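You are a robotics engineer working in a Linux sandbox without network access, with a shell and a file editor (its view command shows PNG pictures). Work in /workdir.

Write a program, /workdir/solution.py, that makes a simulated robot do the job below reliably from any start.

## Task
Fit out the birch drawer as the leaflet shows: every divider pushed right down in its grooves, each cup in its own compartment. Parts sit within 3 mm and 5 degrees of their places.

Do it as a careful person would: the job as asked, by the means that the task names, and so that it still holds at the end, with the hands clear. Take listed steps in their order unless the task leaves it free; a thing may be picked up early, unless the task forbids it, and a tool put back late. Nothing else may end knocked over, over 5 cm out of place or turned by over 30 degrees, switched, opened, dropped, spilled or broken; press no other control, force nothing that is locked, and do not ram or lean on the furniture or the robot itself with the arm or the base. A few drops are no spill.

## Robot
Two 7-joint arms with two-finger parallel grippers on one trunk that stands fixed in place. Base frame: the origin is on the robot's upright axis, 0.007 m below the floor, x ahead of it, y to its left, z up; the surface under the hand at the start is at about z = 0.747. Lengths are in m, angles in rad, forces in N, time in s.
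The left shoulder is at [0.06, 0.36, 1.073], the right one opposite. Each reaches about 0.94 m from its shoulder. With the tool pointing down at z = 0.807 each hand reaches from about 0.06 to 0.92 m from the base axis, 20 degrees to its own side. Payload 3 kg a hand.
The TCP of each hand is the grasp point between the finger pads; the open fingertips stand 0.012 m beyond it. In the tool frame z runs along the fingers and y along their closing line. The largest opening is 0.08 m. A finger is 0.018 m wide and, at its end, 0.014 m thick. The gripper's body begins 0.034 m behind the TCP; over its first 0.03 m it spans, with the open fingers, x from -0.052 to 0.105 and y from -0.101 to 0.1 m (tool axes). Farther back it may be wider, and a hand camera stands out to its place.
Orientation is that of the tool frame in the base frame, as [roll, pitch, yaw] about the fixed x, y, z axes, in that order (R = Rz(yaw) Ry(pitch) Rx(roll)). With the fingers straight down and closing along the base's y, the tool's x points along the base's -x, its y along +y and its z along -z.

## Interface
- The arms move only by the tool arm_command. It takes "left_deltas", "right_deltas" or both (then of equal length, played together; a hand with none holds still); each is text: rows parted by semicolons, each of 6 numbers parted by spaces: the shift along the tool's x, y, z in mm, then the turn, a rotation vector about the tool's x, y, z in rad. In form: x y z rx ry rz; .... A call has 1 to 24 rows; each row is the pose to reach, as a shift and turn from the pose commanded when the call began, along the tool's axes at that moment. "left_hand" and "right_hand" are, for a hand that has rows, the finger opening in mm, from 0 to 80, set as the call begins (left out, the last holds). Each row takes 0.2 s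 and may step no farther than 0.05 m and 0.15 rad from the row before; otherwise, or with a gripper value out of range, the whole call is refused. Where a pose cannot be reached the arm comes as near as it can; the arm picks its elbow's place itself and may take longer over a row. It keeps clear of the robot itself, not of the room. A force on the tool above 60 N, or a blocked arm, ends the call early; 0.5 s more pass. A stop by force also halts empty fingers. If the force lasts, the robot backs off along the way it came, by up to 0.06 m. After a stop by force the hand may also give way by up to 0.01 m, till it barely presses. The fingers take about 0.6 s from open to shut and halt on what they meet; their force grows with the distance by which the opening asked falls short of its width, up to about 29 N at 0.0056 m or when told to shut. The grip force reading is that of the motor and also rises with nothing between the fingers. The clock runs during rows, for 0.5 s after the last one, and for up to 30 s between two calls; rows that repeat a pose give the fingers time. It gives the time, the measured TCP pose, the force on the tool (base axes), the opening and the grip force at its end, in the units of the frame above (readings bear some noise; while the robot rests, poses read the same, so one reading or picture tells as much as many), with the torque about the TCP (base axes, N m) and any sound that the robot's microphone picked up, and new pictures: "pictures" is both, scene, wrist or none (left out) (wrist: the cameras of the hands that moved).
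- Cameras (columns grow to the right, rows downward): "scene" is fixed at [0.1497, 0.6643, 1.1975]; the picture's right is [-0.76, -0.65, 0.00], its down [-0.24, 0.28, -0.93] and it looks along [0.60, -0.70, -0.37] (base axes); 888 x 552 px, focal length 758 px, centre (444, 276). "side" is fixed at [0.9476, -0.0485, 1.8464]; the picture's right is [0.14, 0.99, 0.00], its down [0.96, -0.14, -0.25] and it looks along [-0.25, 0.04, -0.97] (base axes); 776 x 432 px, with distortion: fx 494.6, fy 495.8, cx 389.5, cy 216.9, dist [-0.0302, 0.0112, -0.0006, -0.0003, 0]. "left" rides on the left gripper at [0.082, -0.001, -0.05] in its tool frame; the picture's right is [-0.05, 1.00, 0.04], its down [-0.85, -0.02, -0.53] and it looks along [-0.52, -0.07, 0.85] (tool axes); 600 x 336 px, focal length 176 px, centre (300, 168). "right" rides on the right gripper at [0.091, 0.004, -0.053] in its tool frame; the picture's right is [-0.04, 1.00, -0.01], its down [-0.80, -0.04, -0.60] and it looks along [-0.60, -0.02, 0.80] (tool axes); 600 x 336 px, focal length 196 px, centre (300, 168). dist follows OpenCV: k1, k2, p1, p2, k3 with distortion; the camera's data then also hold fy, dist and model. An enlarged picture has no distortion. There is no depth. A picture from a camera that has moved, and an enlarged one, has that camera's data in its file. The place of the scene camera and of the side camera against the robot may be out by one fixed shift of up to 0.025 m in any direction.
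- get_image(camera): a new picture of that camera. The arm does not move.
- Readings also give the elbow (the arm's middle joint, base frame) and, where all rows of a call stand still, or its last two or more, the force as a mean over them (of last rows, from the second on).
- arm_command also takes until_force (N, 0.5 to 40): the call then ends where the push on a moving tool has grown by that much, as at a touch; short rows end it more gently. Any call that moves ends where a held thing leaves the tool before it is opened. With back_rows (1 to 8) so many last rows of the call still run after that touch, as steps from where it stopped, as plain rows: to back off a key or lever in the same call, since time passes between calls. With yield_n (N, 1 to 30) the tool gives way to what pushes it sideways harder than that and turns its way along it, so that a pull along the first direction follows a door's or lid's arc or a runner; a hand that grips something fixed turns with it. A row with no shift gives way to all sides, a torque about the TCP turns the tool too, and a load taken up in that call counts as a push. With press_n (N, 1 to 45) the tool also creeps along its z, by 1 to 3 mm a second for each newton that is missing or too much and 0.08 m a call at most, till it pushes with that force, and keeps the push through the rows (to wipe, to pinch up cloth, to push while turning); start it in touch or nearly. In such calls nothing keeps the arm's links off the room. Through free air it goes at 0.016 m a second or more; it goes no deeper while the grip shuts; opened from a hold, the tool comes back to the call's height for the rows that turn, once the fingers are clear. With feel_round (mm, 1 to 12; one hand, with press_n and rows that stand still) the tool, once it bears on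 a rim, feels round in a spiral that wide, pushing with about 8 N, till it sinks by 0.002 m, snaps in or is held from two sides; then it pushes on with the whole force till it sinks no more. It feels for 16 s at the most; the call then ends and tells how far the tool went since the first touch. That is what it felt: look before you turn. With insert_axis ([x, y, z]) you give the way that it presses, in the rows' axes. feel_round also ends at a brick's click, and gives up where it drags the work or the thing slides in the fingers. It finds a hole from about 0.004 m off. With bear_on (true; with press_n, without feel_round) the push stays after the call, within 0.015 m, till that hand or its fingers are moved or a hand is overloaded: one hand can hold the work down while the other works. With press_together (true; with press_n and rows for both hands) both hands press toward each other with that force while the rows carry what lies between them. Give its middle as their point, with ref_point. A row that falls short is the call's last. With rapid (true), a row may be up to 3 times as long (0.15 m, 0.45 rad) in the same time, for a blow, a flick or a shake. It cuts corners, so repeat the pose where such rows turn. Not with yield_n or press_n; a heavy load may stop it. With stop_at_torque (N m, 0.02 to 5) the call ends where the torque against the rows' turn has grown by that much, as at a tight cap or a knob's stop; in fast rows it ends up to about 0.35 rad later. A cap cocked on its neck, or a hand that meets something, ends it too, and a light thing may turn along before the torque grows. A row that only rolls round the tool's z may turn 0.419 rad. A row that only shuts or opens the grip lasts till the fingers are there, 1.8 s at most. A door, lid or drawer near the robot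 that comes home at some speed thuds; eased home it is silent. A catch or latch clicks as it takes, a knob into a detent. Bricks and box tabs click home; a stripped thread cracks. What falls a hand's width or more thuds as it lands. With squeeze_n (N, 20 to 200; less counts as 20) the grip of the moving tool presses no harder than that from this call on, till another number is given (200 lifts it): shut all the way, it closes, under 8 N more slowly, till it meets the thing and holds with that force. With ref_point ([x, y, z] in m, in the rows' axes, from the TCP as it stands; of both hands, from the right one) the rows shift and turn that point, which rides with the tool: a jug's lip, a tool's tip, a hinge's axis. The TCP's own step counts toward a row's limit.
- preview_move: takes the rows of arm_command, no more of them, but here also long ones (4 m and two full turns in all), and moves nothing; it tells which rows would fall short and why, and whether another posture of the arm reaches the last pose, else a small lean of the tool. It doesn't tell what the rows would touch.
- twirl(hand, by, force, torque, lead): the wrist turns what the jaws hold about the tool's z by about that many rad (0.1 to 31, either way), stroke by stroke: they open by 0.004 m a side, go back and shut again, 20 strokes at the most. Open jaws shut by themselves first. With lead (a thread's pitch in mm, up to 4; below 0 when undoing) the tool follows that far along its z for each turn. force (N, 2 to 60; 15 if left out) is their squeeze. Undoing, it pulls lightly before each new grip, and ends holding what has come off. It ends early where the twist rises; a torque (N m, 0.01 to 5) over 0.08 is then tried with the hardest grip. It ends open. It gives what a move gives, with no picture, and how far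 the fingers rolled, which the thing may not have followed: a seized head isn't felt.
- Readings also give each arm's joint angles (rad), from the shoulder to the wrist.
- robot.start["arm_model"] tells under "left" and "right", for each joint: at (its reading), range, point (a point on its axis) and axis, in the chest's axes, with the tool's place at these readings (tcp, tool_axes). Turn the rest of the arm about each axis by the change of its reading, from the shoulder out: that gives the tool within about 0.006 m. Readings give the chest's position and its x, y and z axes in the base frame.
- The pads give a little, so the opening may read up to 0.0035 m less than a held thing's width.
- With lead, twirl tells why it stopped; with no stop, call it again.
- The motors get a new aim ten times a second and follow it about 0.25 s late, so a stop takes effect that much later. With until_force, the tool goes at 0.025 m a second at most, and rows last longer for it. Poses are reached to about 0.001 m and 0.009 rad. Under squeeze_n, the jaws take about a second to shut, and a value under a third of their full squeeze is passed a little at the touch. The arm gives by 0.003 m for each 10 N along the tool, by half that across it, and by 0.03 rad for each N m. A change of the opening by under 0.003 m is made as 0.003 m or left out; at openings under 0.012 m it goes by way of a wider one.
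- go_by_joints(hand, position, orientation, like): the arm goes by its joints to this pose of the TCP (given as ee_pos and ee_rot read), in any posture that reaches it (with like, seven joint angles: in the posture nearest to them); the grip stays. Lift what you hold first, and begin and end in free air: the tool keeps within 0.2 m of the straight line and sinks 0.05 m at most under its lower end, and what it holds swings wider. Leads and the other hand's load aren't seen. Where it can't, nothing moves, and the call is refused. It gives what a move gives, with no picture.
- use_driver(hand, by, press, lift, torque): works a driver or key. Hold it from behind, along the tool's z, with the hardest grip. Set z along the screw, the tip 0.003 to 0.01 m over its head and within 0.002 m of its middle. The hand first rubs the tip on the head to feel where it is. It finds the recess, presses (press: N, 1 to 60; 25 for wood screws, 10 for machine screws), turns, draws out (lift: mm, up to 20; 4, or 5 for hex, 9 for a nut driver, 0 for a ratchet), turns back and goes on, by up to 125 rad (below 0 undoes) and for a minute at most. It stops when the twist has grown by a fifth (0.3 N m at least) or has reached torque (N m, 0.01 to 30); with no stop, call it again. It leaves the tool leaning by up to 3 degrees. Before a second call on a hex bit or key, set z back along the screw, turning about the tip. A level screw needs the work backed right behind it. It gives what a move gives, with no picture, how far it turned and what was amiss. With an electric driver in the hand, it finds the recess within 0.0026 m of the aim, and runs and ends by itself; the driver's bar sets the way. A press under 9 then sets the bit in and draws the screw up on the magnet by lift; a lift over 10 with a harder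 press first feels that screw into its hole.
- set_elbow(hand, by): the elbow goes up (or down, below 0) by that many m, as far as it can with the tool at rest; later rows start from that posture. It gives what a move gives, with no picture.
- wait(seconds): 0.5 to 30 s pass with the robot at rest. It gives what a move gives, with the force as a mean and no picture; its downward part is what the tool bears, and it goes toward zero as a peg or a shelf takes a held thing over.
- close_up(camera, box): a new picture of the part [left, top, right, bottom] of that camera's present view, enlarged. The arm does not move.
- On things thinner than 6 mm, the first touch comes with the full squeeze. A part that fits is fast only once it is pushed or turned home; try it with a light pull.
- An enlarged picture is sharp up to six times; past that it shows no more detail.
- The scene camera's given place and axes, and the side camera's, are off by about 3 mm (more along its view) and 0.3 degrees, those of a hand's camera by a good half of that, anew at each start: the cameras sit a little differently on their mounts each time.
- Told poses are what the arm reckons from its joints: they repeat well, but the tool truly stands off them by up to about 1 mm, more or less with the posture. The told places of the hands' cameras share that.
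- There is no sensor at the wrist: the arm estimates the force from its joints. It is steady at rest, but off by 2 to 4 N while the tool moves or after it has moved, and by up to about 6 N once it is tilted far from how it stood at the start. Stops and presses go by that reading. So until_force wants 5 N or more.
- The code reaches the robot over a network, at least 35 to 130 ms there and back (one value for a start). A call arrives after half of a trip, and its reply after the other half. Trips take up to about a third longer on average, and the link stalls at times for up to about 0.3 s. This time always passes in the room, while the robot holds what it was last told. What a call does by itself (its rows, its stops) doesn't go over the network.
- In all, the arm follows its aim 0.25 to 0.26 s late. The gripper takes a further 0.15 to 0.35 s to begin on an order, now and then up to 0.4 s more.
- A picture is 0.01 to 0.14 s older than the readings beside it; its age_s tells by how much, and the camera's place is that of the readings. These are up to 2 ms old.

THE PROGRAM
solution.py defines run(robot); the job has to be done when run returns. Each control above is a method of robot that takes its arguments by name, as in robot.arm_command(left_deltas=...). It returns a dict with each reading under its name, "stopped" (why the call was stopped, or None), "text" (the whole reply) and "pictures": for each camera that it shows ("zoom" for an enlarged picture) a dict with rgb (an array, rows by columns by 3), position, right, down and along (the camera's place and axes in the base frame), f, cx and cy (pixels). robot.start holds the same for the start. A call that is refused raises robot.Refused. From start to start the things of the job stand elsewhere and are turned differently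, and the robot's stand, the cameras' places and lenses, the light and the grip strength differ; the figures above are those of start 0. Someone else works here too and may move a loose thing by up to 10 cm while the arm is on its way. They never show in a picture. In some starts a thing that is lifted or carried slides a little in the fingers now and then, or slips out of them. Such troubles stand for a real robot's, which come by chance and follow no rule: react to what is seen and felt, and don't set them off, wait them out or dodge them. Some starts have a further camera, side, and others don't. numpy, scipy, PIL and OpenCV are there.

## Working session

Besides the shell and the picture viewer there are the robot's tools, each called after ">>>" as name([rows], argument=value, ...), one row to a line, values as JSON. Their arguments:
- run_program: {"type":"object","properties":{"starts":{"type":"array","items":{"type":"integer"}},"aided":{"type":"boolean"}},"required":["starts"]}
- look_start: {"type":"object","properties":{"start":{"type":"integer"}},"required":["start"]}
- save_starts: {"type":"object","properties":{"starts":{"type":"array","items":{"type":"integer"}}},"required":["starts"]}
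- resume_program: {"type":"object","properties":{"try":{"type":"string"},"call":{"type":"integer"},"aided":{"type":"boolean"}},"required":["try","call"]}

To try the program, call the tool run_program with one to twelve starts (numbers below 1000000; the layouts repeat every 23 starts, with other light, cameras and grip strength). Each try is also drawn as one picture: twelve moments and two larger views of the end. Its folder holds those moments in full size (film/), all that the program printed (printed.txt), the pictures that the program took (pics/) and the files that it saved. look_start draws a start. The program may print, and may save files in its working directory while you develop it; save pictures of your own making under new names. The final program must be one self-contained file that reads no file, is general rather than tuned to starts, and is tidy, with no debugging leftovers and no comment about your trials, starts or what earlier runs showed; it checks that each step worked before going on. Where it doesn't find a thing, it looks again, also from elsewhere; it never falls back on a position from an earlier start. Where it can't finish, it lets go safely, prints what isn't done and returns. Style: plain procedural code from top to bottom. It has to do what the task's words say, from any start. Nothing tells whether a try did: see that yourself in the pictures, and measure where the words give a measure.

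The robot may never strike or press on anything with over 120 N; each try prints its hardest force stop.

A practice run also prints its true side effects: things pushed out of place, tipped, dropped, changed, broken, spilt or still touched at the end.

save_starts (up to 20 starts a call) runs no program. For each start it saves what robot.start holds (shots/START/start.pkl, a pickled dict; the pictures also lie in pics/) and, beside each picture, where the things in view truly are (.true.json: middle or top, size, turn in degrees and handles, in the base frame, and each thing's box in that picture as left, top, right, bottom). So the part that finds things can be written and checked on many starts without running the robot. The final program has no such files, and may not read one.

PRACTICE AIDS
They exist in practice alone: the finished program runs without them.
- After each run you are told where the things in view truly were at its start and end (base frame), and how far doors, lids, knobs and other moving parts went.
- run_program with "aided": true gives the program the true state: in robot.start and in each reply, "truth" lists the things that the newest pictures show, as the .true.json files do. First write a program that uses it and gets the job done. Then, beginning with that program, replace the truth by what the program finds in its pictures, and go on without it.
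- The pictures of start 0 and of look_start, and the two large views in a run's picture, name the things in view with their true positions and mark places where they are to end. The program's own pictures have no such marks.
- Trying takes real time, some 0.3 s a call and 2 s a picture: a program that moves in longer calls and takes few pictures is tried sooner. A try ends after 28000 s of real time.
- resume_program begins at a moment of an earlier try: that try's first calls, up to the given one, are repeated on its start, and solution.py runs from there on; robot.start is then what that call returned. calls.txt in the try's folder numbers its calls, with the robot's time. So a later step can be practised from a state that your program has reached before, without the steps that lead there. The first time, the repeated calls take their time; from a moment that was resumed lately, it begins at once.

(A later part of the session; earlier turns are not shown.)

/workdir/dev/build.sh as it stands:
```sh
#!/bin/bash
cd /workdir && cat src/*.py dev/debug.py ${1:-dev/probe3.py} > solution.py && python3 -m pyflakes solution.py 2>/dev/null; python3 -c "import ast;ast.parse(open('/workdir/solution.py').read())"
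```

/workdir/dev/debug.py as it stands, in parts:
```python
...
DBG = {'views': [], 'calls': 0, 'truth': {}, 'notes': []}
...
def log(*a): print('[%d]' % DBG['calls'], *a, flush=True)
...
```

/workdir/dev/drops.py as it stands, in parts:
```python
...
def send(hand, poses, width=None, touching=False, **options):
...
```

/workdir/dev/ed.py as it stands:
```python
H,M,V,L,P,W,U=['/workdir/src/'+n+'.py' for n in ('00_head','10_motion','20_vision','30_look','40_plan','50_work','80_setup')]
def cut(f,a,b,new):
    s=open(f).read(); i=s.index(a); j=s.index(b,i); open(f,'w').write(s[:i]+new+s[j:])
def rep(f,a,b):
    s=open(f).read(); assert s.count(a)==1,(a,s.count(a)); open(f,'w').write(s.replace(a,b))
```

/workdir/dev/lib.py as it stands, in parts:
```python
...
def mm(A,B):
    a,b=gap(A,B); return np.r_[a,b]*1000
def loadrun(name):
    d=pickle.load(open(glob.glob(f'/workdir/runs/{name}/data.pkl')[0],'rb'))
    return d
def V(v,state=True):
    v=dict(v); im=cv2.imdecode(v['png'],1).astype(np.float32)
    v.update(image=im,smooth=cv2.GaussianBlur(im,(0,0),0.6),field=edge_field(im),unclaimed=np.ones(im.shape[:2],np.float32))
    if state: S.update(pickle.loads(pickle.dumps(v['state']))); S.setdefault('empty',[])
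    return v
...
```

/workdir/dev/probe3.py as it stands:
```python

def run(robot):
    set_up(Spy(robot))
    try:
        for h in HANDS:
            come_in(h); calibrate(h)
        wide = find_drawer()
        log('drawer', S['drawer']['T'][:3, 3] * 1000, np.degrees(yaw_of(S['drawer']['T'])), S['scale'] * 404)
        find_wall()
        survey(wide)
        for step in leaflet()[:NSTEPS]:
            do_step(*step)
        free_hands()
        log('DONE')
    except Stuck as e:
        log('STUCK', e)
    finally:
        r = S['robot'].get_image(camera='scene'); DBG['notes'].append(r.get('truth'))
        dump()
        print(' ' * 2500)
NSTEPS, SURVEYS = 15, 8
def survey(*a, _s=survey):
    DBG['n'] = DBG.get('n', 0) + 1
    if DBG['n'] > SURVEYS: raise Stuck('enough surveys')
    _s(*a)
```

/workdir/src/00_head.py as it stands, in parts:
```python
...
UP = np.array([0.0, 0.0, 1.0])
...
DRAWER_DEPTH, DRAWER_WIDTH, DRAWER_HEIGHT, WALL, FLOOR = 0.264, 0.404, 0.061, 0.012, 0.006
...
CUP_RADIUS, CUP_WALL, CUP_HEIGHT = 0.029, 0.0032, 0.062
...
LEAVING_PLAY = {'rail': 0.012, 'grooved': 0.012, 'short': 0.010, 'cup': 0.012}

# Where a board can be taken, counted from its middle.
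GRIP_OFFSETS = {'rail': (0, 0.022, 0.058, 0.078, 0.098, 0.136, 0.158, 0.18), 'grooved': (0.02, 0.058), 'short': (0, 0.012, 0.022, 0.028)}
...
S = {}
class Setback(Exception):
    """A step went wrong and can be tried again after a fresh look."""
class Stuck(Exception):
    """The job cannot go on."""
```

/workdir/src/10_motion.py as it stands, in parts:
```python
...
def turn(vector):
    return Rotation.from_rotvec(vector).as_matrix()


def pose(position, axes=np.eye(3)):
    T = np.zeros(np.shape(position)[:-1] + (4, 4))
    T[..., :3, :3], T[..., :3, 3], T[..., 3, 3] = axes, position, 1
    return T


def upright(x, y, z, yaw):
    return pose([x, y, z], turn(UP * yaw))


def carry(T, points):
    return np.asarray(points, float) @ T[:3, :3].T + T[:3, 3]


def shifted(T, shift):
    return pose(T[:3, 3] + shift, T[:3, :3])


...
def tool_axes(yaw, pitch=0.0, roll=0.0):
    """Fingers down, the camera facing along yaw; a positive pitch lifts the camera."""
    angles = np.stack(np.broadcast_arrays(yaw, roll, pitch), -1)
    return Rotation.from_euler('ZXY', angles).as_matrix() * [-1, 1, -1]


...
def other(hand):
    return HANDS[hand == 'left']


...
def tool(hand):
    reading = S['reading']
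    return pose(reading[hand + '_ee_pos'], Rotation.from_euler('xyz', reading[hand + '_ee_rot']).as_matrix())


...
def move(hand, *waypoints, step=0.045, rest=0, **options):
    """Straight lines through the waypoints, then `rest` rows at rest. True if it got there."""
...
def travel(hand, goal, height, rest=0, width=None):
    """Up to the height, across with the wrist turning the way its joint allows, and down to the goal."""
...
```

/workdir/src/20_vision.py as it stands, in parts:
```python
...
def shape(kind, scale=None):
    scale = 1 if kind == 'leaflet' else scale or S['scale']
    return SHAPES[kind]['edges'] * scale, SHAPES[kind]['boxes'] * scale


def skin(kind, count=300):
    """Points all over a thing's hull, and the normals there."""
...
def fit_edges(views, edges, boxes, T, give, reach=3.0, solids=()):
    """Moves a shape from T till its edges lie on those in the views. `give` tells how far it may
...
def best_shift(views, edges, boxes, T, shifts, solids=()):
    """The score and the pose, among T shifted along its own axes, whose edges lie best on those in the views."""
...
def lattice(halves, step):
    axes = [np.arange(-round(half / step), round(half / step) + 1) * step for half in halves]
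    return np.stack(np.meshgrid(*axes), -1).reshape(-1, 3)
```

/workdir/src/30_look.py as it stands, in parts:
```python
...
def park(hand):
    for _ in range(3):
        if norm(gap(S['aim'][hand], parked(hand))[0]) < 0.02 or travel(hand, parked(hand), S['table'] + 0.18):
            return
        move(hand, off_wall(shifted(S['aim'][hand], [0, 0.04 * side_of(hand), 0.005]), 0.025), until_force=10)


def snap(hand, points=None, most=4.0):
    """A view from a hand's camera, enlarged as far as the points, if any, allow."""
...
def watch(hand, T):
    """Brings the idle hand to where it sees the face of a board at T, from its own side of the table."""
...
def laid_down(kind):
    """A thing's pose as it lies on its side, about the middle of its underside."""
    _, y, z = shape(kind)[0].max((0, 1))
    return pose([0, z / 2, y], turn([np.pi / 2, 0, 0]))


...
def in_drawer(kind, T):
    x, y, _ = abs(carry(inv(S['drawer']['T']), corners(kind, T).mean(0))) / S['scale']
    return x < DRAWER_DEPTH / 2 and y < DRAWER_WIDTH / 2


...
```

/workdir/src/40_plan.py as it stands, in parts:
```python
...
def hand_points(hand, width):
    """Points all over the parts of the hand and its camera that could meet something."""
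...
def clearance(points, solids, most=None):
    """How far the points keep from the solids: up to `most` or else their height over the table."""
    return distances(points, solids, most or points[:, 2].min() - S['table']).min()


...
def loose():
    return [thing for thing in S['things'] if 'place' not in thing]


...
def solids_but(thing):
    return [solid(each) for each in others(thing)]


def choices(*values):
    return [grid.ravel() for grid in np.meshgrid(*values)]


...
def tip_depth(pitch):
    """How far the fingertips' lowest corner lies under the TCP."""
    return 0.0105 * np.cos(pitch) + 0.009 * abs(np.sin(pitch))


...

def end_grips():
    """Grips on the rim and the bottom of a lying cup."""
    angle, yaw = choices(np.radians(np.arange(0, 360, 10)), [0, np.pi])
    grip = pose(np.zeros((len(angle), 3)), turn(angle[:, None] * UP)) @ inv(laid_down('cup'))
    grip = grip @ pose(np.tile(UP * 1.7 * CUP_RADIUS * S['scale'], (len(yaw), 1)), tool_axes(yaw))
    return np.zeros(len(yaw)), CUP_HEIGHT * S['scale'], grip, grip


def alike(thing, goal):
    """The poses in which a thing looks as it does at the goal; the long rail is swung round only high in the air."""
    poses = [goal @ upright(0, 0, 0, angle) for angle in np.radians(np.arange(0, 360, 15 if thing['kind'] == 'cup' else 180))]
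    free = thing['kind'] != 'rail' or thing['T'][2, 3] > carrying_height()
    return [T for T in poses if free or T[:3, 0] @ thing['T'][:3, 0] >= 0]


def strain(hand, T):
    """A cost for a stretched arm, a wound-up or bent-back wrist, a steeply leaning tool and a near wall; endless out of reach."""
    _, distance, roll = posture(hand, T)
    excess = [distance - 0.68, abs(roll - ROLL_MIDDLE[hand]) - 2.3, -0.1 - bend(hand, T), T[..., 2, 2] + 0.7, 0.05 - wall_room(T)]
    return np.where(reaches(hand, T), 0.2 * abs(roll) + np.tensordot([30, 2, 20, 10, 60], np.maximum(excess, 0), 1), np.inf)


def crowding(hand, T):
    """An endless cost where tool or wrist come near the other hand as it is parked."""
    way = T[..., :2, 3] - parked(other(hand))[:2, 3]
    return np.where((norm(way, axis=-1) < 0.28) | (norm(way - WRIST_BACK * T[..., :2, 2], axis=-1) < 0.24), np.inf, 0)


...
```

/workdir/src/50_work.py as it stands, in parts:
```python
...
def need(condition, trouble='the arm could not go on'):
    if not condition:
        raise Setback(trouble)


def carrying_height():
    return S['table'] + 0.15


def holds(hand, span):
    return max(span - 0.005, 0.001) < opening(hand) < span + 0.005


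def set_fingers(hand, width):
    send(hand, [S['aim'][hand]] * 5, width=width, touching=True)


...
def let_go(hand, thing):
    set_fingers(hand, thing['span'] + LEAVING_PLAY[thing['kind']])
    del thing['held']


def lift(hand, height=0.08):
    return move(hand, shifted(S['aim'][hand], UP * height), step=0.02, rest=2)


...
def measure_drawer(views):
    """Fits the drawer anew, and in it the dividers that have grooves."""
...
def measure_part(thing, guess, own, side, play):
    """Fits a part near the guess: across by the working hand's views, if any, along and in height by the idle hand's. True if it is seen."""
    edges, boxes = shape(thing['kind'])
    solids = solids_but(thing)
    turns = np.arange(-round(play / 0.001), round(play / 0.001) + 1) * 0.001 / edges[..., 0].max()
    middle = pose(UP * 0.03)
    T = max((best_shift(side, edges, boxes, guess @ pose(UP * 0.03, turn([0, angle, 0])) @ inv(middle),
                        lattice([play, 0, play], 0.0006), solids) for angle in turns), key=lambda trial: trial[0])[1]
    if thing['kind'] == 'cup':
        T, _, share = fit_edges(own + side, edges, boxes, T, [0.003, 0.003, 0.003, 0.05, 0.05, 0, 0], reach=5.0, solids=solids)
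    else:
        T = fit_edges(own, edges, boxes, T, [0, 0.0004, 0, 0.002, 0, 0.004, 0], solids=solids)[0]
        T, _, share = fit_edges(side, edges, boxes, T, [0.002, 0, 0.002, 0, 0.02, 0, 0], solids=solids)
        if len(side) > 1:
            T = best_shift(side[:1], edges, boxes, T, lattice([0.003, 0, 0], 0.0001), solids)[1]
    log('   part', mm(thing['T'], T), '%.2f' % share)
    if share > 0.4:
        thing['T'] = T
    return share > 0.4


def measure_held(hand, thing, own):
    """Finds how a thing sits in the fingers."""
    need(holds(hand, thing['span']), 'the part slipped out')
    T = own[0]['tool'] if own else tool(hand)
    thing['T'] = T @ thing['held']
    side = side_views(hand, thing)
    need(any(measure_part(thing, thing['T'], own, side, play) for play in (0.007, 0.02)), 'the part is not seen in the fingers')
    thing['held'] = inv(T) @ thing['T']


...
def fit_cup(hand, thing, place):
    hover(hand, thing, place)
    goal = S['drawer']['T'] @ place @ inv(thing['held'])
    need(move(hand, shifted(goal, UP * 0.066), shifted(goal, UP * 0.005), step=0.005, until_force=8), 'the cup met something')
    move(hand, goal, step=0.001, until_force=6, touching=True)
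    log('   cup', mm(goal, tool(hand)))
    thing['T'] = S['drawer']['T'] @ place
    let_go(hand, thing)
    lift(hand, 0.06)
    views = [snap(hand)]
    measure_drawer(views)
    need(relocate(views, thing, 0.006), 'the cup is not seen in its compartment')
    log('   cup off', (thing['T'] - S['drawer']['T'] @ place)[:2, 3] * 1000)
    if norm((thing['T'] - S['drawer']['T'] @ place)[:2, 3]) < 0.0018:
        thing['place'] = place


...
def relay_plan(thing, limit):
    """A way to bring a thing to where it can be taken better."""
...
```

>>> run_program(starts=[20,254,264,14], aided=true)

```text
start 20: the program ran to its end; ended at 2299 s after 1210 calls; force stops 0; side effects: the hand isn't clear of org white; picture: runs/060_start20/film.png
truly, at the start (base frame, m): birch drawer middle [0.661, -0.077, 0.776], turned -93.0 degrees; long drawer rail middle [0.864, -0.059, 0.774], turned 83.0 degrees; grooved divider middle [0.721, 0.389, 0.774], turned 173.0 degrees; grooved divider middle [0.715, 0.342, 0.774], turned 173.0 degrees; grooved divider middle [0.709, 0.296, 0.774], turned 173.0 degrees; grooved divider middle [0.696, 0.25, 0.774], turned 172.0 degrees; short divider middle [0.553, -0.346, 0.774], turned -96.0 degrees; short divider middle [0.597, -0.35, 0.774], turned -96.0 degrees; short divider middle [0.641, -0.355, 0.774], turned -96.0 degrees; short divider middle [0.685, -0.359, 0.774], turned -96.0 degrees; short divider middle [0.729, -0.363, 0.774], turned -96.0 degrees; short divider middle [0.771, -0.374, 0.774], turned -96.0 degrees; short divider middle [0.819, -0.358, 0.774], turned -96.0 degrees; white organizer cup middle [0.564, -0.442, 0.777], turned -123.0 degrees; blue organizer cup middle [0.706, -0.463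, 0.777], turned -76.0 degrees; red organizer cup middle [0.924, -0.465, 0.777], turned -56.0 degrees
truly, at the end (base frame, m): birch drawer middle [0.661, -0.077, 0.776], turned -93.0 degrees; long drawer rail middle [0.864, -0.059, 0.774], turned 83.0 degrees; grooved divider middle [0.721, 0.389, 0.774], turned 173.0 degrees; grooved divider middle [0.715, 0.342, 0.774], turned 173.0 degrees; grooved divider middle [0.709, 0.296, 0.774], turned 173.0 degrees; grooved divider middle [0.696, 0.25, 0.774], turned 172.0 degrees; short divider middle [0.553, -0.346, 0.774], turned -96.0 degrees; short divider middle [0.597, -0.35, 0.774], turned -96.0 degrees; short divider middle [0.641, -0.355, 0.774], turned -96.0 degrees; short divider middle [0.685, -0.359, 0.774], turned -96.0 degrees; short divider middle [0.729, -0.363, 0.774], turned -96.0 degrees; short divider middle [0.771, -0.374, 0.774], turned -96.0 degrees; short divider middle [0.819, -0.358, 0.774], turned -96.0 degrees; white organizer cup middle [0.564, -0.441, 0.777], turned -68.0 degrees; blue organizer cup middle [0.706, -0.463, 0.777], turned -76.0 degrees; red organizer cup middle [0.924, -0.465, 0.777], turned -56.0 degrees

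start 254: the program ran to its end; ended at 2251 s after 1194 calls; force stops 0; side effects: the hand isn't clear of org red; picture: runs/060_start254/film.png
truly, at the start (base frame, m): birch drawer middle [0.692, -0.081, 0.772], turned -101.0 degrees; long drawer rail middle [0.9, -0.136, 0.77], turned 90.0 degrees; grooved divider middle [0.757, 0.333, 0.77], turned 165.0 degrees; grooved divider middle [0.745, 0.286, 0.77], turned 165.0 degrees; grooved divider middle [0.732, 0.239, 0.77], turned 165.0 degrees; grooved divider middle [0.719, 0.192, 0.77], turned 165.0 degrees; short divider middle [0.538, -0.353, 0.77], turned -100.0 degrees; short divider middle [0.585, -0.344, 0.77], turned -101.0 degrees; short divider middle [0.629, -0.353, 0.77], turned -101.0 degrees; short divider middle [0.674, -0.362, 0.77], turned -101.0 degrees; short divider middle [0.718, -0.371, 0.77], turned -101.0 degrees; short divider middle [0.759, -0.393, 0.77], turned -101.0 degrees; short divider middle [0.807, -0.389, 0.77], turned -101.0 degrees; white organizer cup middle [0.885, -0.509, 0.773], turned -124.0 degrees; blue organizer cup middle [0.756, -0.498, 0.773], turned -47.0 degrees; red organizer cup middle [0.638, -0.481, 0.773], turned -141.0 degrees
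truly, at the end (base frame, m): birch drawer middle [0.692, -0.081, 0.772], turned -101.0 degrees; long drawer rail middle [0.9, -0.136, 0.77], turned 90.0 degrees; grooved divider middle [0.757, 0.333, 0.77], turned 165.0 degrees; grooved divider middle [0.745, 0.286, 0.77], turned 165.0 degrees; grooved divider middle [0.732, 0.239, 0.77], turned 165.0 degrees; grooved divider middle [0.719, 0.192, 0.77], turned 165.0 degrees; short divider middle [0.538, -0.353, 0.77], turned -100.0 degrees; short divider middle [0.585, -0.344, 0.77], turned -101.0 degrees; short divider middle [0.629, -0.353, 0.77], turned -101.0 degrees; short divider middle [0.674, -0.362, 0.77], turned -101.0 degrees; short divider middle [0.718, -0.371, 0.77], turned -101.0 degrees; short divider middle [0.759, -0.393, 0.77], turned -101.0 degrees; short divider middle [0.807, -0.389, 0.77], turned -101.0 degrees; white organizer cup middle [0.885, -0.509, 0.773], turned -124.0 degrees; blue organizer cup middle [0.756, -0.498, 0.773], turned -47.0 degrees; red organizer cup middle [0.639, -0.479, 0.773], turned -144.0 degrees

start 264: the program ran to its end; ended at 2224 s after 1198 calls; force stops 0; side effects: the hand isn't clear of org red; picture: runs/060_start264/film.png
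truly, at the start (base frame, m): birch drawer middle [0.706, 0.026, 0.779], turned -96.0 degrees; long drawer rail middle [0.913, 0.08, 0.777], turned 77.0 degrees; grooved divider middle [0.693, 0.471, 0.777], turned 173.0 degrees; grooved divider middle [0.687, 0.424, 0.777], turned 173.0 degrees; grooved divider middle [0.681, 0.376, 0.777], turned 173.0 degrees; grooved divider middle [0.675, 0.329, 0.777], turned 173.0 degrees; short divider middle [0.579, -0.249, 0.777], turned -95.0 degrees; short divider middle [0.622, -0.256, 0.777], turned -94.0 degrees; short divider middle [0.668, -0.257, 0.777], turned -95.0 degrees; short divider middle [0.712, -0.261, 0.777], turned -95.0 degrees; short divider middle [0.757, -0.265, 0.777], turned -95.0 degrees; short divider middle [0.801, -0.28, 0.777], turned -96.0 degrees; short divider middle [0.846, -0.273, 0.777], turned -95.0 degrees; white organizer cup middle [0.868, -0.378, 0.78], turned -92.0 degrees; blue organizer cup middle [0.712, -0.382, 0.78], turned -167.0 degrees; red organizer cup middle [0.632, -0.348, 0.78], turned -102.0 degrees
truly, at the end (base frame, m): birch drawer middle [0.706, 0.026, 0.779], turned -96.0 degrees; long drawer rail middle [0.913, 0.08, 0.777], turned 77.0 degrees; grooved divider middle [0.693, 0.471, 0.777], turned 173.0 degrees; grooved divider middle [0.687, 0.424, 0.777], turned 173.0 degrees; grooved divider middle [0.681, 0.376, 0.777], turned 173.0 degrees; grooved divider middle [0.675, 0.329, 0.777], turned 173.0 degrees; short divider middle [0.579, -0.246, 0.777], turned -96.0 degrees; short divider middle [0.621, -0.264, 0.777], turned -98.0 degrees; short divider middle [0.668, -0.254, 0.777], turned -96.0 degrees; short divider middle [0.712, -0.259, 0.777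], turned -96.0 degrees; short divider middle [0.757, -0.263, 0.777], turned -96.0 degrees; short divider middle [0.8, -0.279, 0.777], turned -96.0 degrees; short divider middle [0.846, -0.272, 0.777], turned -96.0 degrees; white organizer cup middle [0.868, -0.378, 0.78], turned -92.0 degrees; blue organizer cup middle [0.712, -0.382, 0.78], turned -167.0 degrees; red organizer cup middle [0.632, -0.347, 0.78], turned -141.0 degrees

start 14: the program ran to its end; ended at 2245 s after 1193 calls; force stops 0; side effects: the hand isn't clear of org white; picture: runs/060_start14/film.png
truly, at the start (base frame, m): birch drawer middle [0.593, 0.085, 0.765], turned -90.0 degrees; long drawer rail middle [0.798, 0.157, 0.763], turned 98.0 degrees; grooved divider middle [0.644, 0.486, 0.763], turned -172.0 degrees; grooved divider middle [0.65, 0.44, 0.763], turned -172.0 degrees; grooved divider middle [0.656, 0.394, 0.763], turned -172.0 degrees; grooved divider middle [0.662, 0.348, 0.763], turned -172.0 degrees; short divider middle [0.585, -0.198, 0.763], turned -89.0 degrees; short divider middle [0.628, -0.197, 0.763], turned -89.0 degrees; short divider middle [0.672, -0.196, 0.763], turned -89.0 degrees; short divider middle [0.715, -0.195, 0.763], turned -89.0 degrees; short divider middle [0.759, -0.194, 0.763], turned -89.0 degrees; short divider middle [0.801, -0.185, 0.763], turned -89.0 degrees; short divider middle [0.845, -0.192, 0.763], turned -89.0 degrees; white organizer cup middle [0.629, -0.317, 0.765], turned -51.0 degrees; blue organizer cup middle [0.853, -0.359, 0.765], turned -168.0 degrees; red organizer cup middle [0.711, -0.326, 0.765], turned -55.0 degrees
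truly, at the end (base frame, m): birch drawer middle [0.593, 0.085, 0.765], turned -90.0 degrees; long drawer rail middle [0.798, 0.157, 0.763], turned 98.0 degrees; grooved divider middle [0.644, 0.486, 0.763], turned -172.0 degrees; grooved divider middle [0.65, 0.44, 0.763], turned -172.0 degrees; grooved divider middle [0.656, 0.394, 0.763], turned -172.0 degrees; grooved divider middle [0.662, 0.348, 0.763], turned -172.0 degrees; short divider middle [0.585, -0.198, 0.763], turned -89.0 degrees; short divider middle [0.628, -0.197, 0.763], turned -89.0 degrees; short divider middle [0.672, -0.196, 0.763], turned -89.0 degrees; short divider middle [0.715, -0.195, 0.763], turned -89.0 degrees; short divider middle [0.759, -0.194, 0.763], turned -89.0 degrees; short divider middle [0.801, -0.185, 0.763], turned -89.0 degrees; short divider middle [0.845, -0.192, 0.763], turned -89.0 degrees; white organizer cup middle [0.63, -0.315, 0.765], turned -68.0 degrees; blue organizer cup middle [0.853, -0.359, 0.765], turned -168.0 degrees; red organizer cup middle [0.711, -0.326, 0.765], turned -55.0 degrees
```

```bash
cd /workdir; cp old/final_057.py solution.py; for s in 20 254 264 14; do echo == $s; cat runs/060_start$s/res.txt; done
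```

```text
== 20
A -1 2 -1 -1 -1 -1 -1 0 0 -1 0 -1 0 -1 -1 -1 -1 0 -1 -1 -1 -1 -1 -1 -1 -1 0 -1 0 -1 0 0 -1 -1 -1 -1 -1 -1 -7^(0) -1 -1 -1 -1 0 -1 -1 -1 -1 -1 1
B -1 -1 -1 -1 -1 -1 -1 -1 -7^(0) -1 -1 -1 -1 -1 -1 -1 -1 0 -1 -1 -1 -1 0 -1 0 -2 -2 -1 -1 -1 -2 -1 -1 -1 -1 -1 -1 -1 -7^(0) 0 -7^(0) -2 -2 -1 -1 -1 -1 -1 -2 -1
C 0 -1 -1 -1 -1 -1 -1 -1 -1 -1 -1 -1 -1 -1 -1 -1 -1 -2 -1 -2 -1 -1 -1 0 -1 -1 -1 -1 -2 -1 -1 -1 -2 -1 -2 -1 -1 -1 -1 -1 -1 -1 -2 0 -1 -1 0 -1 0
== 254
A -1 -1 -1 -2 -2 -2 -1 -2 -1 -2 -2 -2 -2 -2 -1 -1 -1 -2 -2 -1 -1 -2 -1 -2 -2 -2 -2 -2 -2 -2 -2 -2 -2 -2 -1 -2 -2 -2 -2 -2 -2 -2 -2 -2 -2 -2 -2 -2 -2 -1
B -1 -2 -2 -2 -3 -2 -2 -1 -2 -3 -2 -2 -2 -2 -2 -2 -1 -2 -2 -2 -1 -2 -2 -2 -1 -1 -2 -3 -2 -2 -2 -3 -2 -3 -2 -2 -2 -2 -2 -2 -2 -2 -2 -2 -2 -2 -2 -2 -2 -3
C -2 -2 -2 -2 -2 -2 -2 -2 -2 -2 -2 -2 -3 -3 -2 -2 -2 -2 -2 -1 -1 -1 -2 -2 -3 -2 -2 -2 -2 -2 -2 -2 -2 -2 -2 -2 -2 -2 -1 -1 -2 -3 -2 -1 -2 -2 -2 -2 -2
== 264
A -1 -2 0 -1 -1 -1 -1 0 0 -1 -1 -1 -1 -1 -6^(22) 0 0 -1 -1 0 -1 -1 -1 -1 -1 -1 -1 -1 -1 -1 -1 -1 0 -1 -1 -1 -1 -1 -1 -1 -1 -1 -1 -1 -1 -1 -1 -1 -1 -1
B -1 -1 -1 -1 0 -1 -1 -1 -1 -1 -2 -1 -1 -1 -1 -1 -1 -1 -1 -1 -1 -1 -1 -1 -1 -1 -1 -1 -1 -1 -1 -2 -1 -1 -1 -2 -1 -1 -1 -1 -1 -1 -1 -2 -1 0 -1 -2 -1 -1
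C -1 -2 -1 -1 -1 -2 -1 -1 -1 -1 -1 -1 -1 -1 -1 -1 0 -1 0 0 -1 -1 -1 -1 -1 -1 -2 -1 -1 0 -1 -1 -1 -1 -1 -1 -1 -2 -1 -1 -1 -1 -1 -1 -1 -1 -1 -1 -1
== 14
A -1 -2 -1 -2 -1 -1 -2 -2 -2 -1 -2 -2 -2 -2 -1 -1 -1 -1 -1 -1 -2 -1 -1 -1 -1 -1 -1 -1 -2 -2 -2 -1 -2 -1 -1 -2 -2 -1 -2 -2 -2 -2 -2 -2 -2 -2 -2 -1 -1 -2
B -2 -2 -2 -2 -1 -1 -2 -2 -2 -2 -2 -2 -2 -1 -2 -2 -1 -1 -2 -2 -2 -2 -2 -1 -1 -1 -1 -2 -1 -1 -2 -2 -2 -2 -1 -2 -2 -2 -1 -1 -2 -2 -2 -2 -1 -2 -2 -1 -2 -2
C -3 -1 -1 -2 -2 -2 -1 -1 -2 -2 -2 -2 -2 -1 -1 -2 -1 -1 -1 -2 -2 -3 -2 -2 -1 -3 -1 -2 -1 -2 -2 -1 -2 -1 -2 -2 -2 -1 -2 -2 -2 -2 -1 -2 -2 -2 -1 -2 -2
```

```bash
cd /workdir && cp -r src old/src_057 && sed -n 1,125p src/50_work.py | grep -n "" | sed -n 10,125p; grep -n "set_fingers\|let_go\|lift(" src/*.py | sed -n 1,40p; cat dev/cupdrop.py
```

```text
10:def carrying_height():
11:    return S['table'] + 0.15
12:
13:
14:def holds(hand, span):
15:    return max(span - 0.005, 0.001) < opening(hand) < span + 0.005
16:
17:
18:def set_fingers(hand, width):
19:    send(hand, [S['aim'][hand]] * 5, width=width, touching=True)
20:
21:
22:def relocate(views, thing, play):
23:    """Fits a resting thing anew, within `play` of where it was. True if it is there."""
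24:    kind, T, solids = thing['kind'], thing['T'], solids_but(thing)
25:    T = best_shift(views, *shape(kind), T, lattice([play, play, 0], play / 12) @ T[:3, :3], solids)[1]
26:    T, share = refit(views, kind, T, play, solids)
27:    log('   relocate', kind, mm(thing['T'], T), '%.2f' % share)
28:    thing['T'] = T
29:    return share > 0.35
30:
31:
32:def take(thing, plan):
33:    """Takes a thing up. False if, seen from near by, it is a cup that lies the other way round."""
34:    hand, back = plan['hand'], -0.04 * (thing['T'] @ plan['hold'])[:3, 2]
35:    park(other(hand))
36:    S['failed'].append(thing['T'] @ plan['grip'])
37:    need(travel(hand, shifted(thing['T'] @ plan['grip'], back + UP * 0.04), carrying_height(), width=plan['width'], rest=2))
38:    views = [snap(hand, corners(thing['kind'], thing['T'], 0.01))]
39:    if not relocate(views, thing, 0.006):
40:        S['empty'].append(corners(thing['kind'], thing['T']).mean(0))
41:        raise Setback('the part is not where it was')
42:    if wrong_end_up(views, thing['kind'], thing['T']):
43:        thing['T'] = flipped('cup', thing['T'], 0)
44:        return False
45:    goal = thing['T'] @ pose(plan['hold'][:3, 3], plan['grip'][:3, :3])
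46:    move(hand, shifted(goal, back), goal, until_force=8)
47:    log('   at', mm(goal, tool(hand)), S['reading'][hand + '_force']) if plan['span'] > 0.02 else 0
48:    need(norm(gap(goal, tool(hand))[0]) < 0.004, 'the hand met something')
49:    set_fingers(hand, 0)
50:    log('   shut', opening(hand), S['reading'][hand + '_grip_force'])
51:    if not holds(hand, plan['span']):
52:        set_fingers(hand, plan['width'])
53:        raise Setback('the fingers missed the part')
54:    thing.update(held=inv(plan['hold']), hand=hand, span=plan['span'])
55:    if not move(hand, shifted(goal, UP * 0.025), until_force=25):
56:        move(hand, goal, until_force=8)
57:        let_go(hand, thing)
58:        raise Setback('the part did not come up')
59:    S['failed'].pop()
60:    return True
61:
62:
63:def let_go(hand, thing):
64:    set_fingers(hand, thing['span'] + LEAVING_PLAY[thing['kind']])
65:    del thing['held']
66:
67:
68:def lift(hand, height=0.08):
69:    return move(hand, shifted(S['aim'][hand], UP * height), step=0.02, rest=2)
70:
71:
72:def set_down(hand, thing, place):
73:    goal = place @ inv(thing['held'])
74:    need(travel(hand, shifted(goal, UP * 0.03), carrying_height()))
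75:    need(holds(hand, thing['span']), 'the part slipped out')
76:    if move(hand, shifted(goal, UP * 0.003), until_force=8):
77:        move(hand, shifted(goal, -UP * 0.001), step=0.001, until_force=6, touching=True)
78:    log('   down', mm(goal, tool(hand)))
79:    thing['T'] = place
80:    let_go(hand, thing)
81:    lift(hand)
82:
83:
84:def put_away(hand, thing):
85:    """Stands a held thing on a free place, or else lays it there."""
86:    grip, points = inv(thing['held']), hand_points(hand, thing['span'] + LEAVING_PLAY[thing['kind']])
87:    for lying in (False, True):
88:        places = [T for place in rest_places(thing, lying) for T in alike(thing, place)]
89:        costs = resting_costs(hand, places, grip)
90:        for i in np.argsort(costs):
91:            if costs[i] < np.inf and clearance(carry(places[i] @ grip, points), solids_but(thing)) > 0.002:
92:                return set_down(hand, thing, places[i])
93:    raise Setback('there is no room to put the part down')
94:
95:
96:def stand_up(giver, thing):
97:    """Passes a board that is held flat to the other hand, which stands it on the table."""
98:    taker, way = other(giver), passing(giver, thing)
99:    if way is None:
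100:        return put_away(giver, thing)
101:    air, held, grip = way
102:    goal, span = air @ grip, THICK * S['scale']
103:    log('   pass', air[:3, 3], air[:3, 0], air[:3, 2], grip[:3, 3], 'pitch %.2f' % np.arcsin(grip[2, 0]))
104:    before = shifted(goal, 0.04 * (air[:3, 2] - goal[:3, 2]))
105:    need(travel(giver, air @ inv(held), carrying_height()))
106:    need(holds(giver, thing['span']), 'the part slipped out')
107:    need(travel(taker, shifted(before, [0, 0.08 * side_of(taker), 0]), carrying_height(), width=span + 0.016))
108:    if move(taker, before, goal, step=0.01, rest=1):
109:        set_fingers(taker, 0)
110:    if not holds(taker, span):
111:        set_fingers(taker, span + 0.016)
112:        move(taker, before, step=0.01)
113:        raise Setback('the other hand did not get the part')
114:    let_go(giver, thing)
115:    thing.update(T=air, held=inv(grip), hand=taker, span=span)
116:    away = shifted(S['aim'][giver], 0.04 * (air[:3, 1] - S['aim'][giver][:3, 2]))
117:    need(move(giver, away, shifted(away, [0, 0.08 * side_of(giver), 0]), step=0.015))
118:    park(giver)
119:    put_away(taker, thing)
120:
121:
122:def drag_ways(thing):
123:    """Free shifts for a lying board: first those after which it can be taken best, then those that give it more room."""
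124:    kind, T, around = thing['kind'], thing['T'], solids_but(thing)
125:    points, sets, ways = carry(T, box_points(shape(kind)[1])), [flat_grips(kind, True)] + [lengthwise_grips()] * (kind == 'short'), []
src/50_work.py:18:def set_fingers(hand, width):
src/50_work.py:49:    set_fingers(hand, 0)
src/50_work.py:52:        set_fingers(hand, plan['width'])
src/50_work.py:57:        let_go(hand, thing)
src/50_work.py:63:def let_go(hand, thing):
src/50_work.py:64:    set_fingers(hand, thing['span'] + LEAVING_PLAY[thing['kind']])
src/50_work.py:68:def lift(hand, height=0.08):
src/50_work.py:80:    let_go(hand, thing)
src/50_work.py:81:    lift(hand)
src/50_work.py:109:        set_fingers(taker, 0)
src/50_work.py:111:        set_fingers(taker, span + 0.016)
src/50_work.py:114:    let_go(giver, thing)
src/50_work.py:172:                lift(hand)
src/50_work.py:383:            let_go(hand, thing)
src/50_work.py:384:            need(lift(hand, 0.055))
src/50_work.py:396:    let_go(hand, thing)
src/50_work.py:397:    lift(hand, 0.06)
src/50_work.py:421:    set_fingers(hand, 0)
src/50_work.py:423:    set_fingers(hand, 0.04)
src/50_work.py:424:    lift(hand)
src/50_work.py:522:                    let_go(hand, thing)
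src/50_work.py:526:            set_fingers(hand, 0.02)

_leaflet, _take2 = leaflet, take
def leaflet(): return _leaflet()[:5] + _leaflet()[12:]
def take(thing, plan):
    ok = _take2(thing, plan); n = len(fitted()); done = DBG.setdefault('early', [])
    if ok and n in EARLY and n not in done: done.append(n); DROP['left'] = DROP['rng'].uniform(0.04, 0.3)
    return ok
```

```bash
cd /workdir && python3 - <<'E'
exec(open('/workdir/dev/ed.py').read())
rep(H,"""# Where a board can be taken""","""# Walls thinner than this are held gently.
THIN = 0.006

# Where a board can be taken""")
rep(W,"""def relocate(views, thing, play):
    \"\"\"Fits a resting thing anew, within `play` of where it was. True if it is there.\"\"\"""","""def shut(hand, span):
    send(hand, [S['aim'][hand]] * 5, width=0, touching=True, squeeze_n=20 if span < THIN else 200)


def relocate(views, thing, play, least=0.35):
    \"\"\"Fits a resting thing anew, within `play` of where it was. True if at least that share of its edges is there.\"\"\"""")
rep(W,"return share > 0.35","return share > least")
rep(W,"""    set_fingers(hand, 0)
    log('   shut'""","""    shut(hand, plan['span'])
    log('   shut'""")
rep(W,"set_fingers(taker, 0)\n","shut(taker, span)\n")
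rep(W,"    set_fingers(hand, 0)\n","    shut(hand, WALL)\n")
rep(W,"""def set_down(hand, thing, place):""","""def leave(hand, thing, place, height):
    \"\"\"Lets go of a thing at its place and rises by that height. A cup's wall may cling to a pad: the fingers then slide down it.\"\"\"
    low = S['aim'][hand]
    let_go(hand, thing)
    for attempt in range(4 if thing['span'] < THIN else 0):
        thing['T'] = place
        move(hand, shifted(low, UP * 0.022), rest=2)
        if relocate([snap(hand)], thing, 0.008, 0.6):
            break
        move(hand, shifted(low, -UP * 0.008), until_force=8, touching=True)
        if attempt:
            shut(hand, thing['span'])
            set_fingers(hand, thing['span'] + LEAVING_PLAY['cup'])
    thing['T'] = place
    move(hand, shifted(low, UP * height), step=0.02, rest=2)


def set_down(hand, thing, place):""")
rep(W,"""    thing['T'] = place
    let_go(hand, thing)
    lift(hand)
""","""    leave(hand, thing, place, 0.08)
""")
rep(W,"""    thing['T'] = S['drawer']['T'] @ place
    let_go(hand, thing)
    lift(hand, 0.06)
""","""    leave(hand, thing, S['drawer']['T'] @ place, 0.06)
""")
rep(W,"""    if thing['kind'] == 'cup':
        T, _, share = fit_edges(own + side, edges, boxes, T, [0.003, 0.003, 0.003, 0.05, 0.05, 0, 0], reach=5.0, solids=solids)
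    else:
        T = fit_edges(own, edges, boxes, T, [0, 0.0004, 0, 0.002, 0, 0.004, 0], solids=solids)[0]
        T, _, share = fit_edges(side, edges, boxes, T, [0.002, 0, 0.002, 0, 0.02, 0, 0], solids=solids)
        if len(side) > 1:
            T = best_shift(side[:1], edges, boxes, T, lattice([0.003, 0, 0], 0.0001), solids)[1]
""","""    T = fit_edges(own, edges, boxes, T, [0, 0.0004, 0, 0.002, 0, 0.004, 0], solids=solids)[0]
    T, _, share = fit_edges(side, edges, boxes, T, [0.002, 0, 0.002, 0, 0.02, 0, 0], solids=solids)
    if len(side) > 1:
        T = best_shift(side[:1], edges, boxes, T, lattice([0.003, 0, 0], 0.0001), solids)[1]
""")
rep(W,"Fits a part near the guess","Fits a board near the guess")
rep(W,"Finds how a thing sits in the fingers.","Finds how a board sits in the fingers.")
E
sed -n '/^def hover/,/^def push_down/p' src/50_work.py; cat dev/drops.py
```

```text
def hover(hand, thing, place):
    """Holds a thing over its place, with the idle hand looking on, and measures both."""
    goal = shifted(S['drawer']['T'] @ place, UP * ((DRAWER_HEIGHT - FLOOR) * S['scale'] + 0.018))
    need(travel(hand, goal @ inv(thing['held']), carrying_height()))
    watch(other(hand), goal)
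    thing['T'] = tool(hand) @ thing['held']
    own = [snap(hand)]
    measure_drawer(own)
    measure_held(hand, thing, own)


def push_down(hand, goal):

_send, _take = send, take
DROP = {'left': None, 'todo': None}
def take(thing, plan):
    if DROP['todo'] is None:
        DROP['rng'] = rng = np.random.default_rng(int(S['robot'].start['pictures']['left']['rgb'].sum()) if 'left' in S['robot'].start['pictures'] else SEED)
        DROP['todo'] = {k: rng.integers(COUNT[k]) for k in KINDS}
    if not _take(thing, plan): return False
    k = thing['kind']
    if k in DROP['todo']:
        DROP['todo'][k] -= 1
        if DROP['todo'][k] == -1: DROP['left'] = DROP['rng'].uniform(0.04, 0.36)
    return True
def send(hand, poses, width=None, touching=False, **options):
    held = [t for t in S['things'] if 'held' in t and t['hand'] == hand]
    if DROP['left'] is not None and held:
        P = np.array([S['aim'][hand][:3, 3]] + [T[:3, 3] for T in poses])
        way = np.cumsum(norm(np.diff(P, axis=0), axis=1))
        n = int((way < DROP['left']).sum())
        if n == len(poses) and not touching: n = max(n - 4, 0)
        if n < len(poses):
            log('DROP', held[0]['kind'], P[n]); DROP['left'] = None
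            if n: _send(hand, poses[:n], touching=True)
            _send(hand, (poses[n:] + poses[-1:] * 4)[:4], width=0.03, touching=True)
            _send(hand, [shifted(S['aim'][hand], UP * 0.03)], touching=True)
            _send(hand, [S['aim'][hand]] * 3, width=0)
            return False
        DROP['left'] -= way[-1]
    return _send(hand, poses, width, touching, **options)
KINDS, SEED = list(COUNT), 1
```

```bash
cd /workdir && python3 - <<'E'
exec(open('/workdir/dev/ed.py').read())
cut(W,"def hover(hand, thing, place):","def push_down",'''def measure_cup(hand, thing, own):
    """Finds how a cup hangs in the fingers, between which it may have slid and swung."""
    need(holds(hand, thing['span']), 'the part slipped out')
    T = own[0]['tool']
    guesses = [T @ pose(UP * depth, turn([0, swing, 0])) @ thing['held'] for depth in (0, 0.004, 0.008) for swing in np.arange(-4, 5) / 12]
    fits = [fit_edges(own, *shape('cup'), guess, [0.003, 0.003, 0.003, 0.05, 0.05, 0, 0], reach=5.0) for guess in guesses]
    found, _, share = max(fits, key=lambda fit: fit[2])
    log('   part', mm(thing['T'], found), '%.2f' % share)
    need(share > 0.5, 'the part is not seen in the fingers')
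    thing.update(T=found, held=inv(T) @ found)


def hover(hand, thing, place):
    """Holds a thing over its place, a board with the idle hand looking on, and measures the drawer. Gives the hand's views."""
    goal = shifted(S['drawer']['T'] @ place, UP * ((DRAWER_HEIGHT - FLOOR) * S['scale'] + 0.018))
    need(travel(hand, goal @ inv(thing['held']), carrying_height(), rest=3 * (thing['kind'] == 'cup')))
    if thing['kind'] != 'cup':
        watch(other(hand), goal)
    thing['T'] = tool(hand) @ thing['held']
    views = [snap(hand)]
    measure_drawer(views)
    return views


''')
rep(W,"        hover(hand, thing, place)\n        if enter","        measure_held(hand, thing, hover(hand, thing, place))\n        if enter")
rep(W,"    hover(hand, thing, place)\n    goal","    measure_cup(hand, thing, hover(hand, thing, place))\n    goal")
E
grep -n "def push_down" src/50_work.py
cat > dev/c3.py <<'E'
exec(open('/workdir/dev/lib.py').read())
def log(*a): pass
d=loadrun(sys.argv[1]); V(d['views'][-1]); S['failed']=[]
th=[t for t in S['things'] if t['name']=='red cup'][0]; th.pop('place',None); s=S['scale']
rng=np.random.default_rng(1); pts=skin('cup')[0]; n=0
while n<24:
    x,y,yaw=rng.uniform(-1,1,3)*[0.12*s,0.19*s,np.pi]
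    tilt=rng.choice([0,rng.uniform(-1.2,1.2)])
    T=S['drawer']['T']@upright(x,y,0,yaw)@pose(np.zeros(3),turn([tilt,0,0]))@laid_down('cup')
    T=shifted(T,UP*(S['table']+FLOOR*s+0.0003-carry(T,pts)[:,2].min()))
    if clearance(carry(T,pts),solids_but(th),0.01)<0: continue
    if tilt and clearance(carry(T,pts[carry(T,pts)[:,2]>S['table']+0.02]),solids_but(th),0.01)>0.0007: continue
    n+=1; th['T']=T; t0=time.time()
    p=relay_plan(th,14) or relay_plan(th,30)
    print('%4.0f %4.0f yaw %4.0f tilt %4.0f'%(x/s*1000,y/s*1000,np.degrees(yaw),np.degrees(tilt)), p and (p['hand'],round(p['span']*1000),round(p['cost'],1)),'%.0fs'%(time.time()-t0),flush=True)
E
python3 dev/c3.py 055_start264 > /tmp/a & python3 dev/c3.py 055_start253 > /tmp/b; wait; paste /tmp/a /tmp/b | sed 's/np.float64//g'
```

```text
311:def push_down(hand, goal):
Still running in the background as job /tmp/bash_jobs.1000/17cb77563d7f (pid 4967).
```

```bash
kill -- -$(cat /tmp/bash_jobs.1000/17cb77563d7f/pid); paste /tmp/a /tmp/b | sed 's/np.float64//g'; nproc; uptime; env | grep -i thread
```

```text
	 -59   80 yaw  -85 tilt    0 None 5s
	 -19    2 yaw   76 tilt    0 ('right', 57, (0.2)) 2s
	 -38  -63 yaw -118 tilt  -63 ('right', 4, (0.1)) 2s
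	 -16  -72 yaw  -77 tilt   28 None 5s
	 -17    1 yaw   80 tilt    0 ('right', 57, (0.2)) 2s
	 -58    3 yaw  177 tilt    0 None 5s
	  10 -154 yaw  -90 tilt    0 None 5s
	 -70   76 yaw  -86 tilt    0 None 5s
	  86  -99 yaw  -98 tilt    0 None 5s
	 -22   -1 yaw   95 tilt    0 ('left', 57, (0.2)) 2s
	  84 -104 yaw   -1 tilt    0 ('right', 57, (0.1)) 2s
	  84 -150 yaw    9 tilt    0 None 5s
	 -10  -76 yaw -177 tilt    0 None 5s
	 -20    3 yaw   -2 tilt   -1 None 5s
	  89 -135 yaw  177 tilt   17 ('right', 57, (1.3)) 2s
	 -67    3 yaw   88 tilt    0 None 5s
	  82  -85 yaw   -3 tilt    0 None 5s
	  81  -79 yaw    3 tilt   14 ('right', 57, (1.1)) 2s
	 -57   -1 yaw   92 tilt    0 ('left', 57, (0.2)) 2s
	 -37  -76 yaw -176 tilt    0 None 5s
	 -25  -77 yaw  -82 tilt    0 None 5s
	 -23  -78 yaw   87 tilt    0 None 5s
	 -25    1 yaw  -80 tilt    0 ('left', 57, (0.2)) 2s
	 -63   76 yaw   96 tilt    0 None 5s
2
 09:06:48 up 22:19,  0 users,  load average: 1.02, 0.95, 0.56
```

```bash
cd /workdir && python3 - <<'E'
exec(open('/workdir/dev/ed.py').read())
cut(P,"def end_grips():","def alike",'''def end_grips():
    """Grips on the rim and the bottom of a lying cup; the shallow ones serve between dividers."""
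    angle, yaw, depth = choices(np.radians(np.arange(0, 360, 5)), [0, np.pi], [0.019, 0.0105, 0.009, 0.007])
    grip = pose(np.zeros((len(angle), 3)), turn(angle[:, None] * UP)) @ inv(laid_down('cup'))
    grip = grip @ pose(UP * (2 * CUP_RADIUS * S['scale'] + tip_depth(0) - depth[:, None]), tool_axes(yaw))
    return 300 * (0.019 - depth), CUP_HEIGHT * S['scale'], grip, grip


''')
E
sed -i 's/while n<24/while n<40/' dev/c3.py; timeout 400 python3 dev/c3.py 055_start253 | sed 's/np.float64//g' | paste - -
```

```text
 -59   80 yaw  -85 tilt    0 ('right', 57, (3.2)) 2s	 -19    2 yaw   76 tilt    0 ('right', 57, (0.2)) 2s
 -38  -63 yaw -118 tilt  -63 ('right', 4, (0.1)) 2s	 -16  -72 yaw  -77 tilt   28 None 5s
 -17    1 yaw   80 tilt    0 ('right', 57, (0.2)) 2s	 -58    3 yaw  177 tilt    0 ('left', 57, (3.2)) 2s
  10 -154 yaw  -90 tilt    0 ('right', 57, (3.2)) 2s	 -70   76 yaw  -86 tilt    0 None 5s
  86  -99 yaw  -98 tilt    0 None 5s	 -22   -1 yaw   95 tilt    0 ('left', 57, (0.2)) 2s
  84 -104 yaw   -1 tilt    0 ('right', 57, (0.1)) 2s	  84 -150 yaw    9 tilt    0 None 5s
 -10  -76 yaw -177 tilt    0 ('right', 57, (3.1)) 2s	 -20    3 yaw   -2 tilt   -1 ('right', 57, (3.2)) 2s
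  89 -135 yaw  177 tilt   17 ('right', 57, (1.3)) 2s	 -67    3 yaw   88 tilt    0 None 5s
  82  -85 yaw   -3 tilt    0 ('right', 57, (2.7)) 2s	  81  -79 yaw    3 tilt   14 ('right', 57, (1.1)) 2s
 -57   -1 yaw   92 tilt    0 ('left', 57, (0.2)) 2s	 -37  -76 yaw -176 tilt    0 ('right', 57, (3.1)) 2s
 -25  -77 yaw  -82 tilt    0 ('left', 57, (3.2)) 2s	 -23  -78 yaw   87 tilt    0 ('left', 57, (3.2)) 2s
 -25    1 yaw  -80 tilt    0 ('left', 57, (0.2)) 2s	 -63   76 yaw   96 tilt    0 None 5s
 -58    1 yaw   89 tilt    0 ('right', 57, (0.2)) 2s	  85 -150 yaw    1 tilt    0 None 5s
 -10  -76 yaw  -79 tilt    0 ('left', 57, (3.2)) 2s	 -22 -156 yaw  -93 tilt  -61 ('left', 4, (0.2)) 2s
  88   -1 yaw -177 tilt    0 None 5s	 -54   76 yaw  -91 tilt    0 ('right', 57, (3.2)) 2s
  86 -117 yaw  -11 tilt    0 ('right', 57, (0.2)) 2s	 -50   76 yaw  -83 tilt    0 ('left', 57, (3.2)) 2s
  89 -155 yaw  175 tilt    0 None 5s	 -75    4 yaw   85 tilt   -7 ('right', 4, (14.7)) 5s
  -1  -56 yaw  138 tilt  -65 ('right', 4, (0.1)) 2s	 -27    2 yaw -179 tilt    0 ('right', 54, (2.7)) 2s
 -84    1 yaw  -82 tilt    0 None 5s	  87 -140 yaw   -6 tilt    0 None 5s
   5 -157 yaw  -94 tilt    0 ('right', 57, (3.2)) 2s	 -82    2 yaw   85 tilt    0 None 5s
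```

```bash
cd /workdir && cat > dev/cupin.py <<'E'

_take2 = take
def take(thing, plan):
    ok = _take2(thing, plan); done = DBG.setdefault('early', [])
    rng = DBG.setdefault('rng', np.random.default_rng(int(S['robot'].start['pictures']['left']['rgb'].sum())))
    if ok and thing['kind'] == 'cup' and thing['name'] not in done and plan['span'] < THIN and in_drawer('cup', plan['goal']) and len(done) < 2:
        done.append(thing['name']); hand = plan['hand']
        for _ in range(200):
            x, y, yaw = rng.uniform([-0.08, -0.13, -3], [0.02, 0.13, 3])
            T = S['drawer']['T'] @ upright(x, y, 0.135, yaw) @ pose(np.zeros(3), turn([rng.uniform(0.6, 0.8), 0, 0])) @ pose(-0.03 * UP) @ inv(thing['held'])
            if strain(hand, T) + crowding(hand, T) < 1 and clearance(carry(T, hand_points(hand, 0.03)), solids_but(thing)) > 0.02: break
        else: return ok
        travel(hand, T, carrying_height(), rest=1)
        log('DROP', thing['name'])
        set_fingers(hand, 0.03); move(hand, S['aim'][hand] @ pose(-0.04 * UP)); set_fingers(hand, 0)
        raise Setback('dropped on purpose')
    return ok

def stick():
    global shut
    def shut(hand, span): send(hand, [S['aim'][hand]] * 5, width=0, touching=True, squeeze_n=200)
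    thing = min((t for t in loose() if t['kind'] == 'cup'), key=lambda t: t['T'][0, 3])
    hand = 'right'; place = thing['T'].copy(); spot = place[:3, 3]
    park('left')
    def grip(c, a):
        r = (CUP_RADIUS - CUP_WALL / 2) * S['scale']
        return pose(c + turn(UP * a) @ [0, r, (CUP_HEIGHT - 0.002) * S['scale']], tool_axes(a))
    travel(hand, shifted(grip(spot, 0), UP * 0.06), carrying_height(), width=0.022, rest=2)
    snap(hand)
    for n in range(150):
        DBG['views'].clear()
        t = [t for t in DBG['last_truth'] if t['name'].startswith(thing['name'].split()[0] + ' org')][0]
        c = np.r_[t['centre'][:2], S['table']]
        log('CYCLE', n, (c - spot) * 1000, round(1000 * (t['foot_top_z'][0] - S['table'])), t['tilt'])
        if t['tilt'] > 5: break
        g = grip(c, np.radians(0.5))
        move(hand, shifted(g, UP * 0.02), g, step=0.01, width=0.022, rest=1)
        shut(hand, 0.004); thing.update(held=np.eye(4), span=0.0042)
        g = grip(spot, 0)
        move(hand, shifted(S['aim'][hand], UP * 0.02), shifted(g, UP * 0.02), shifted(g, UP * 0.004), step=0.005, rest=8)
        move(hand, shifted(g, -UP * 0.002), step=0.001, until_force=6, touching=True)
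        leave(hand, thing, place, 0.023)
    raise Stuck('stick test over')

_leaflet = leaflet
def leaflet():
    c = S['drawer']['T'][:2, 3]
    if min(norm(c - p) for p in ([0.661, -0.077], [0.706, 0.026])) < 0.004: stick()
    return _leaflet()
E
cat dev/cupin.py dev/probe3.py > /tmp/probe.py; bash dev/build.sh /tmp/probe.py; python3 dev/lint.py | grep -v "unused local"
```

```text
unused globals {'time', 'things_from_truth', 'scene_zoom', 'run'}
max line 271
```

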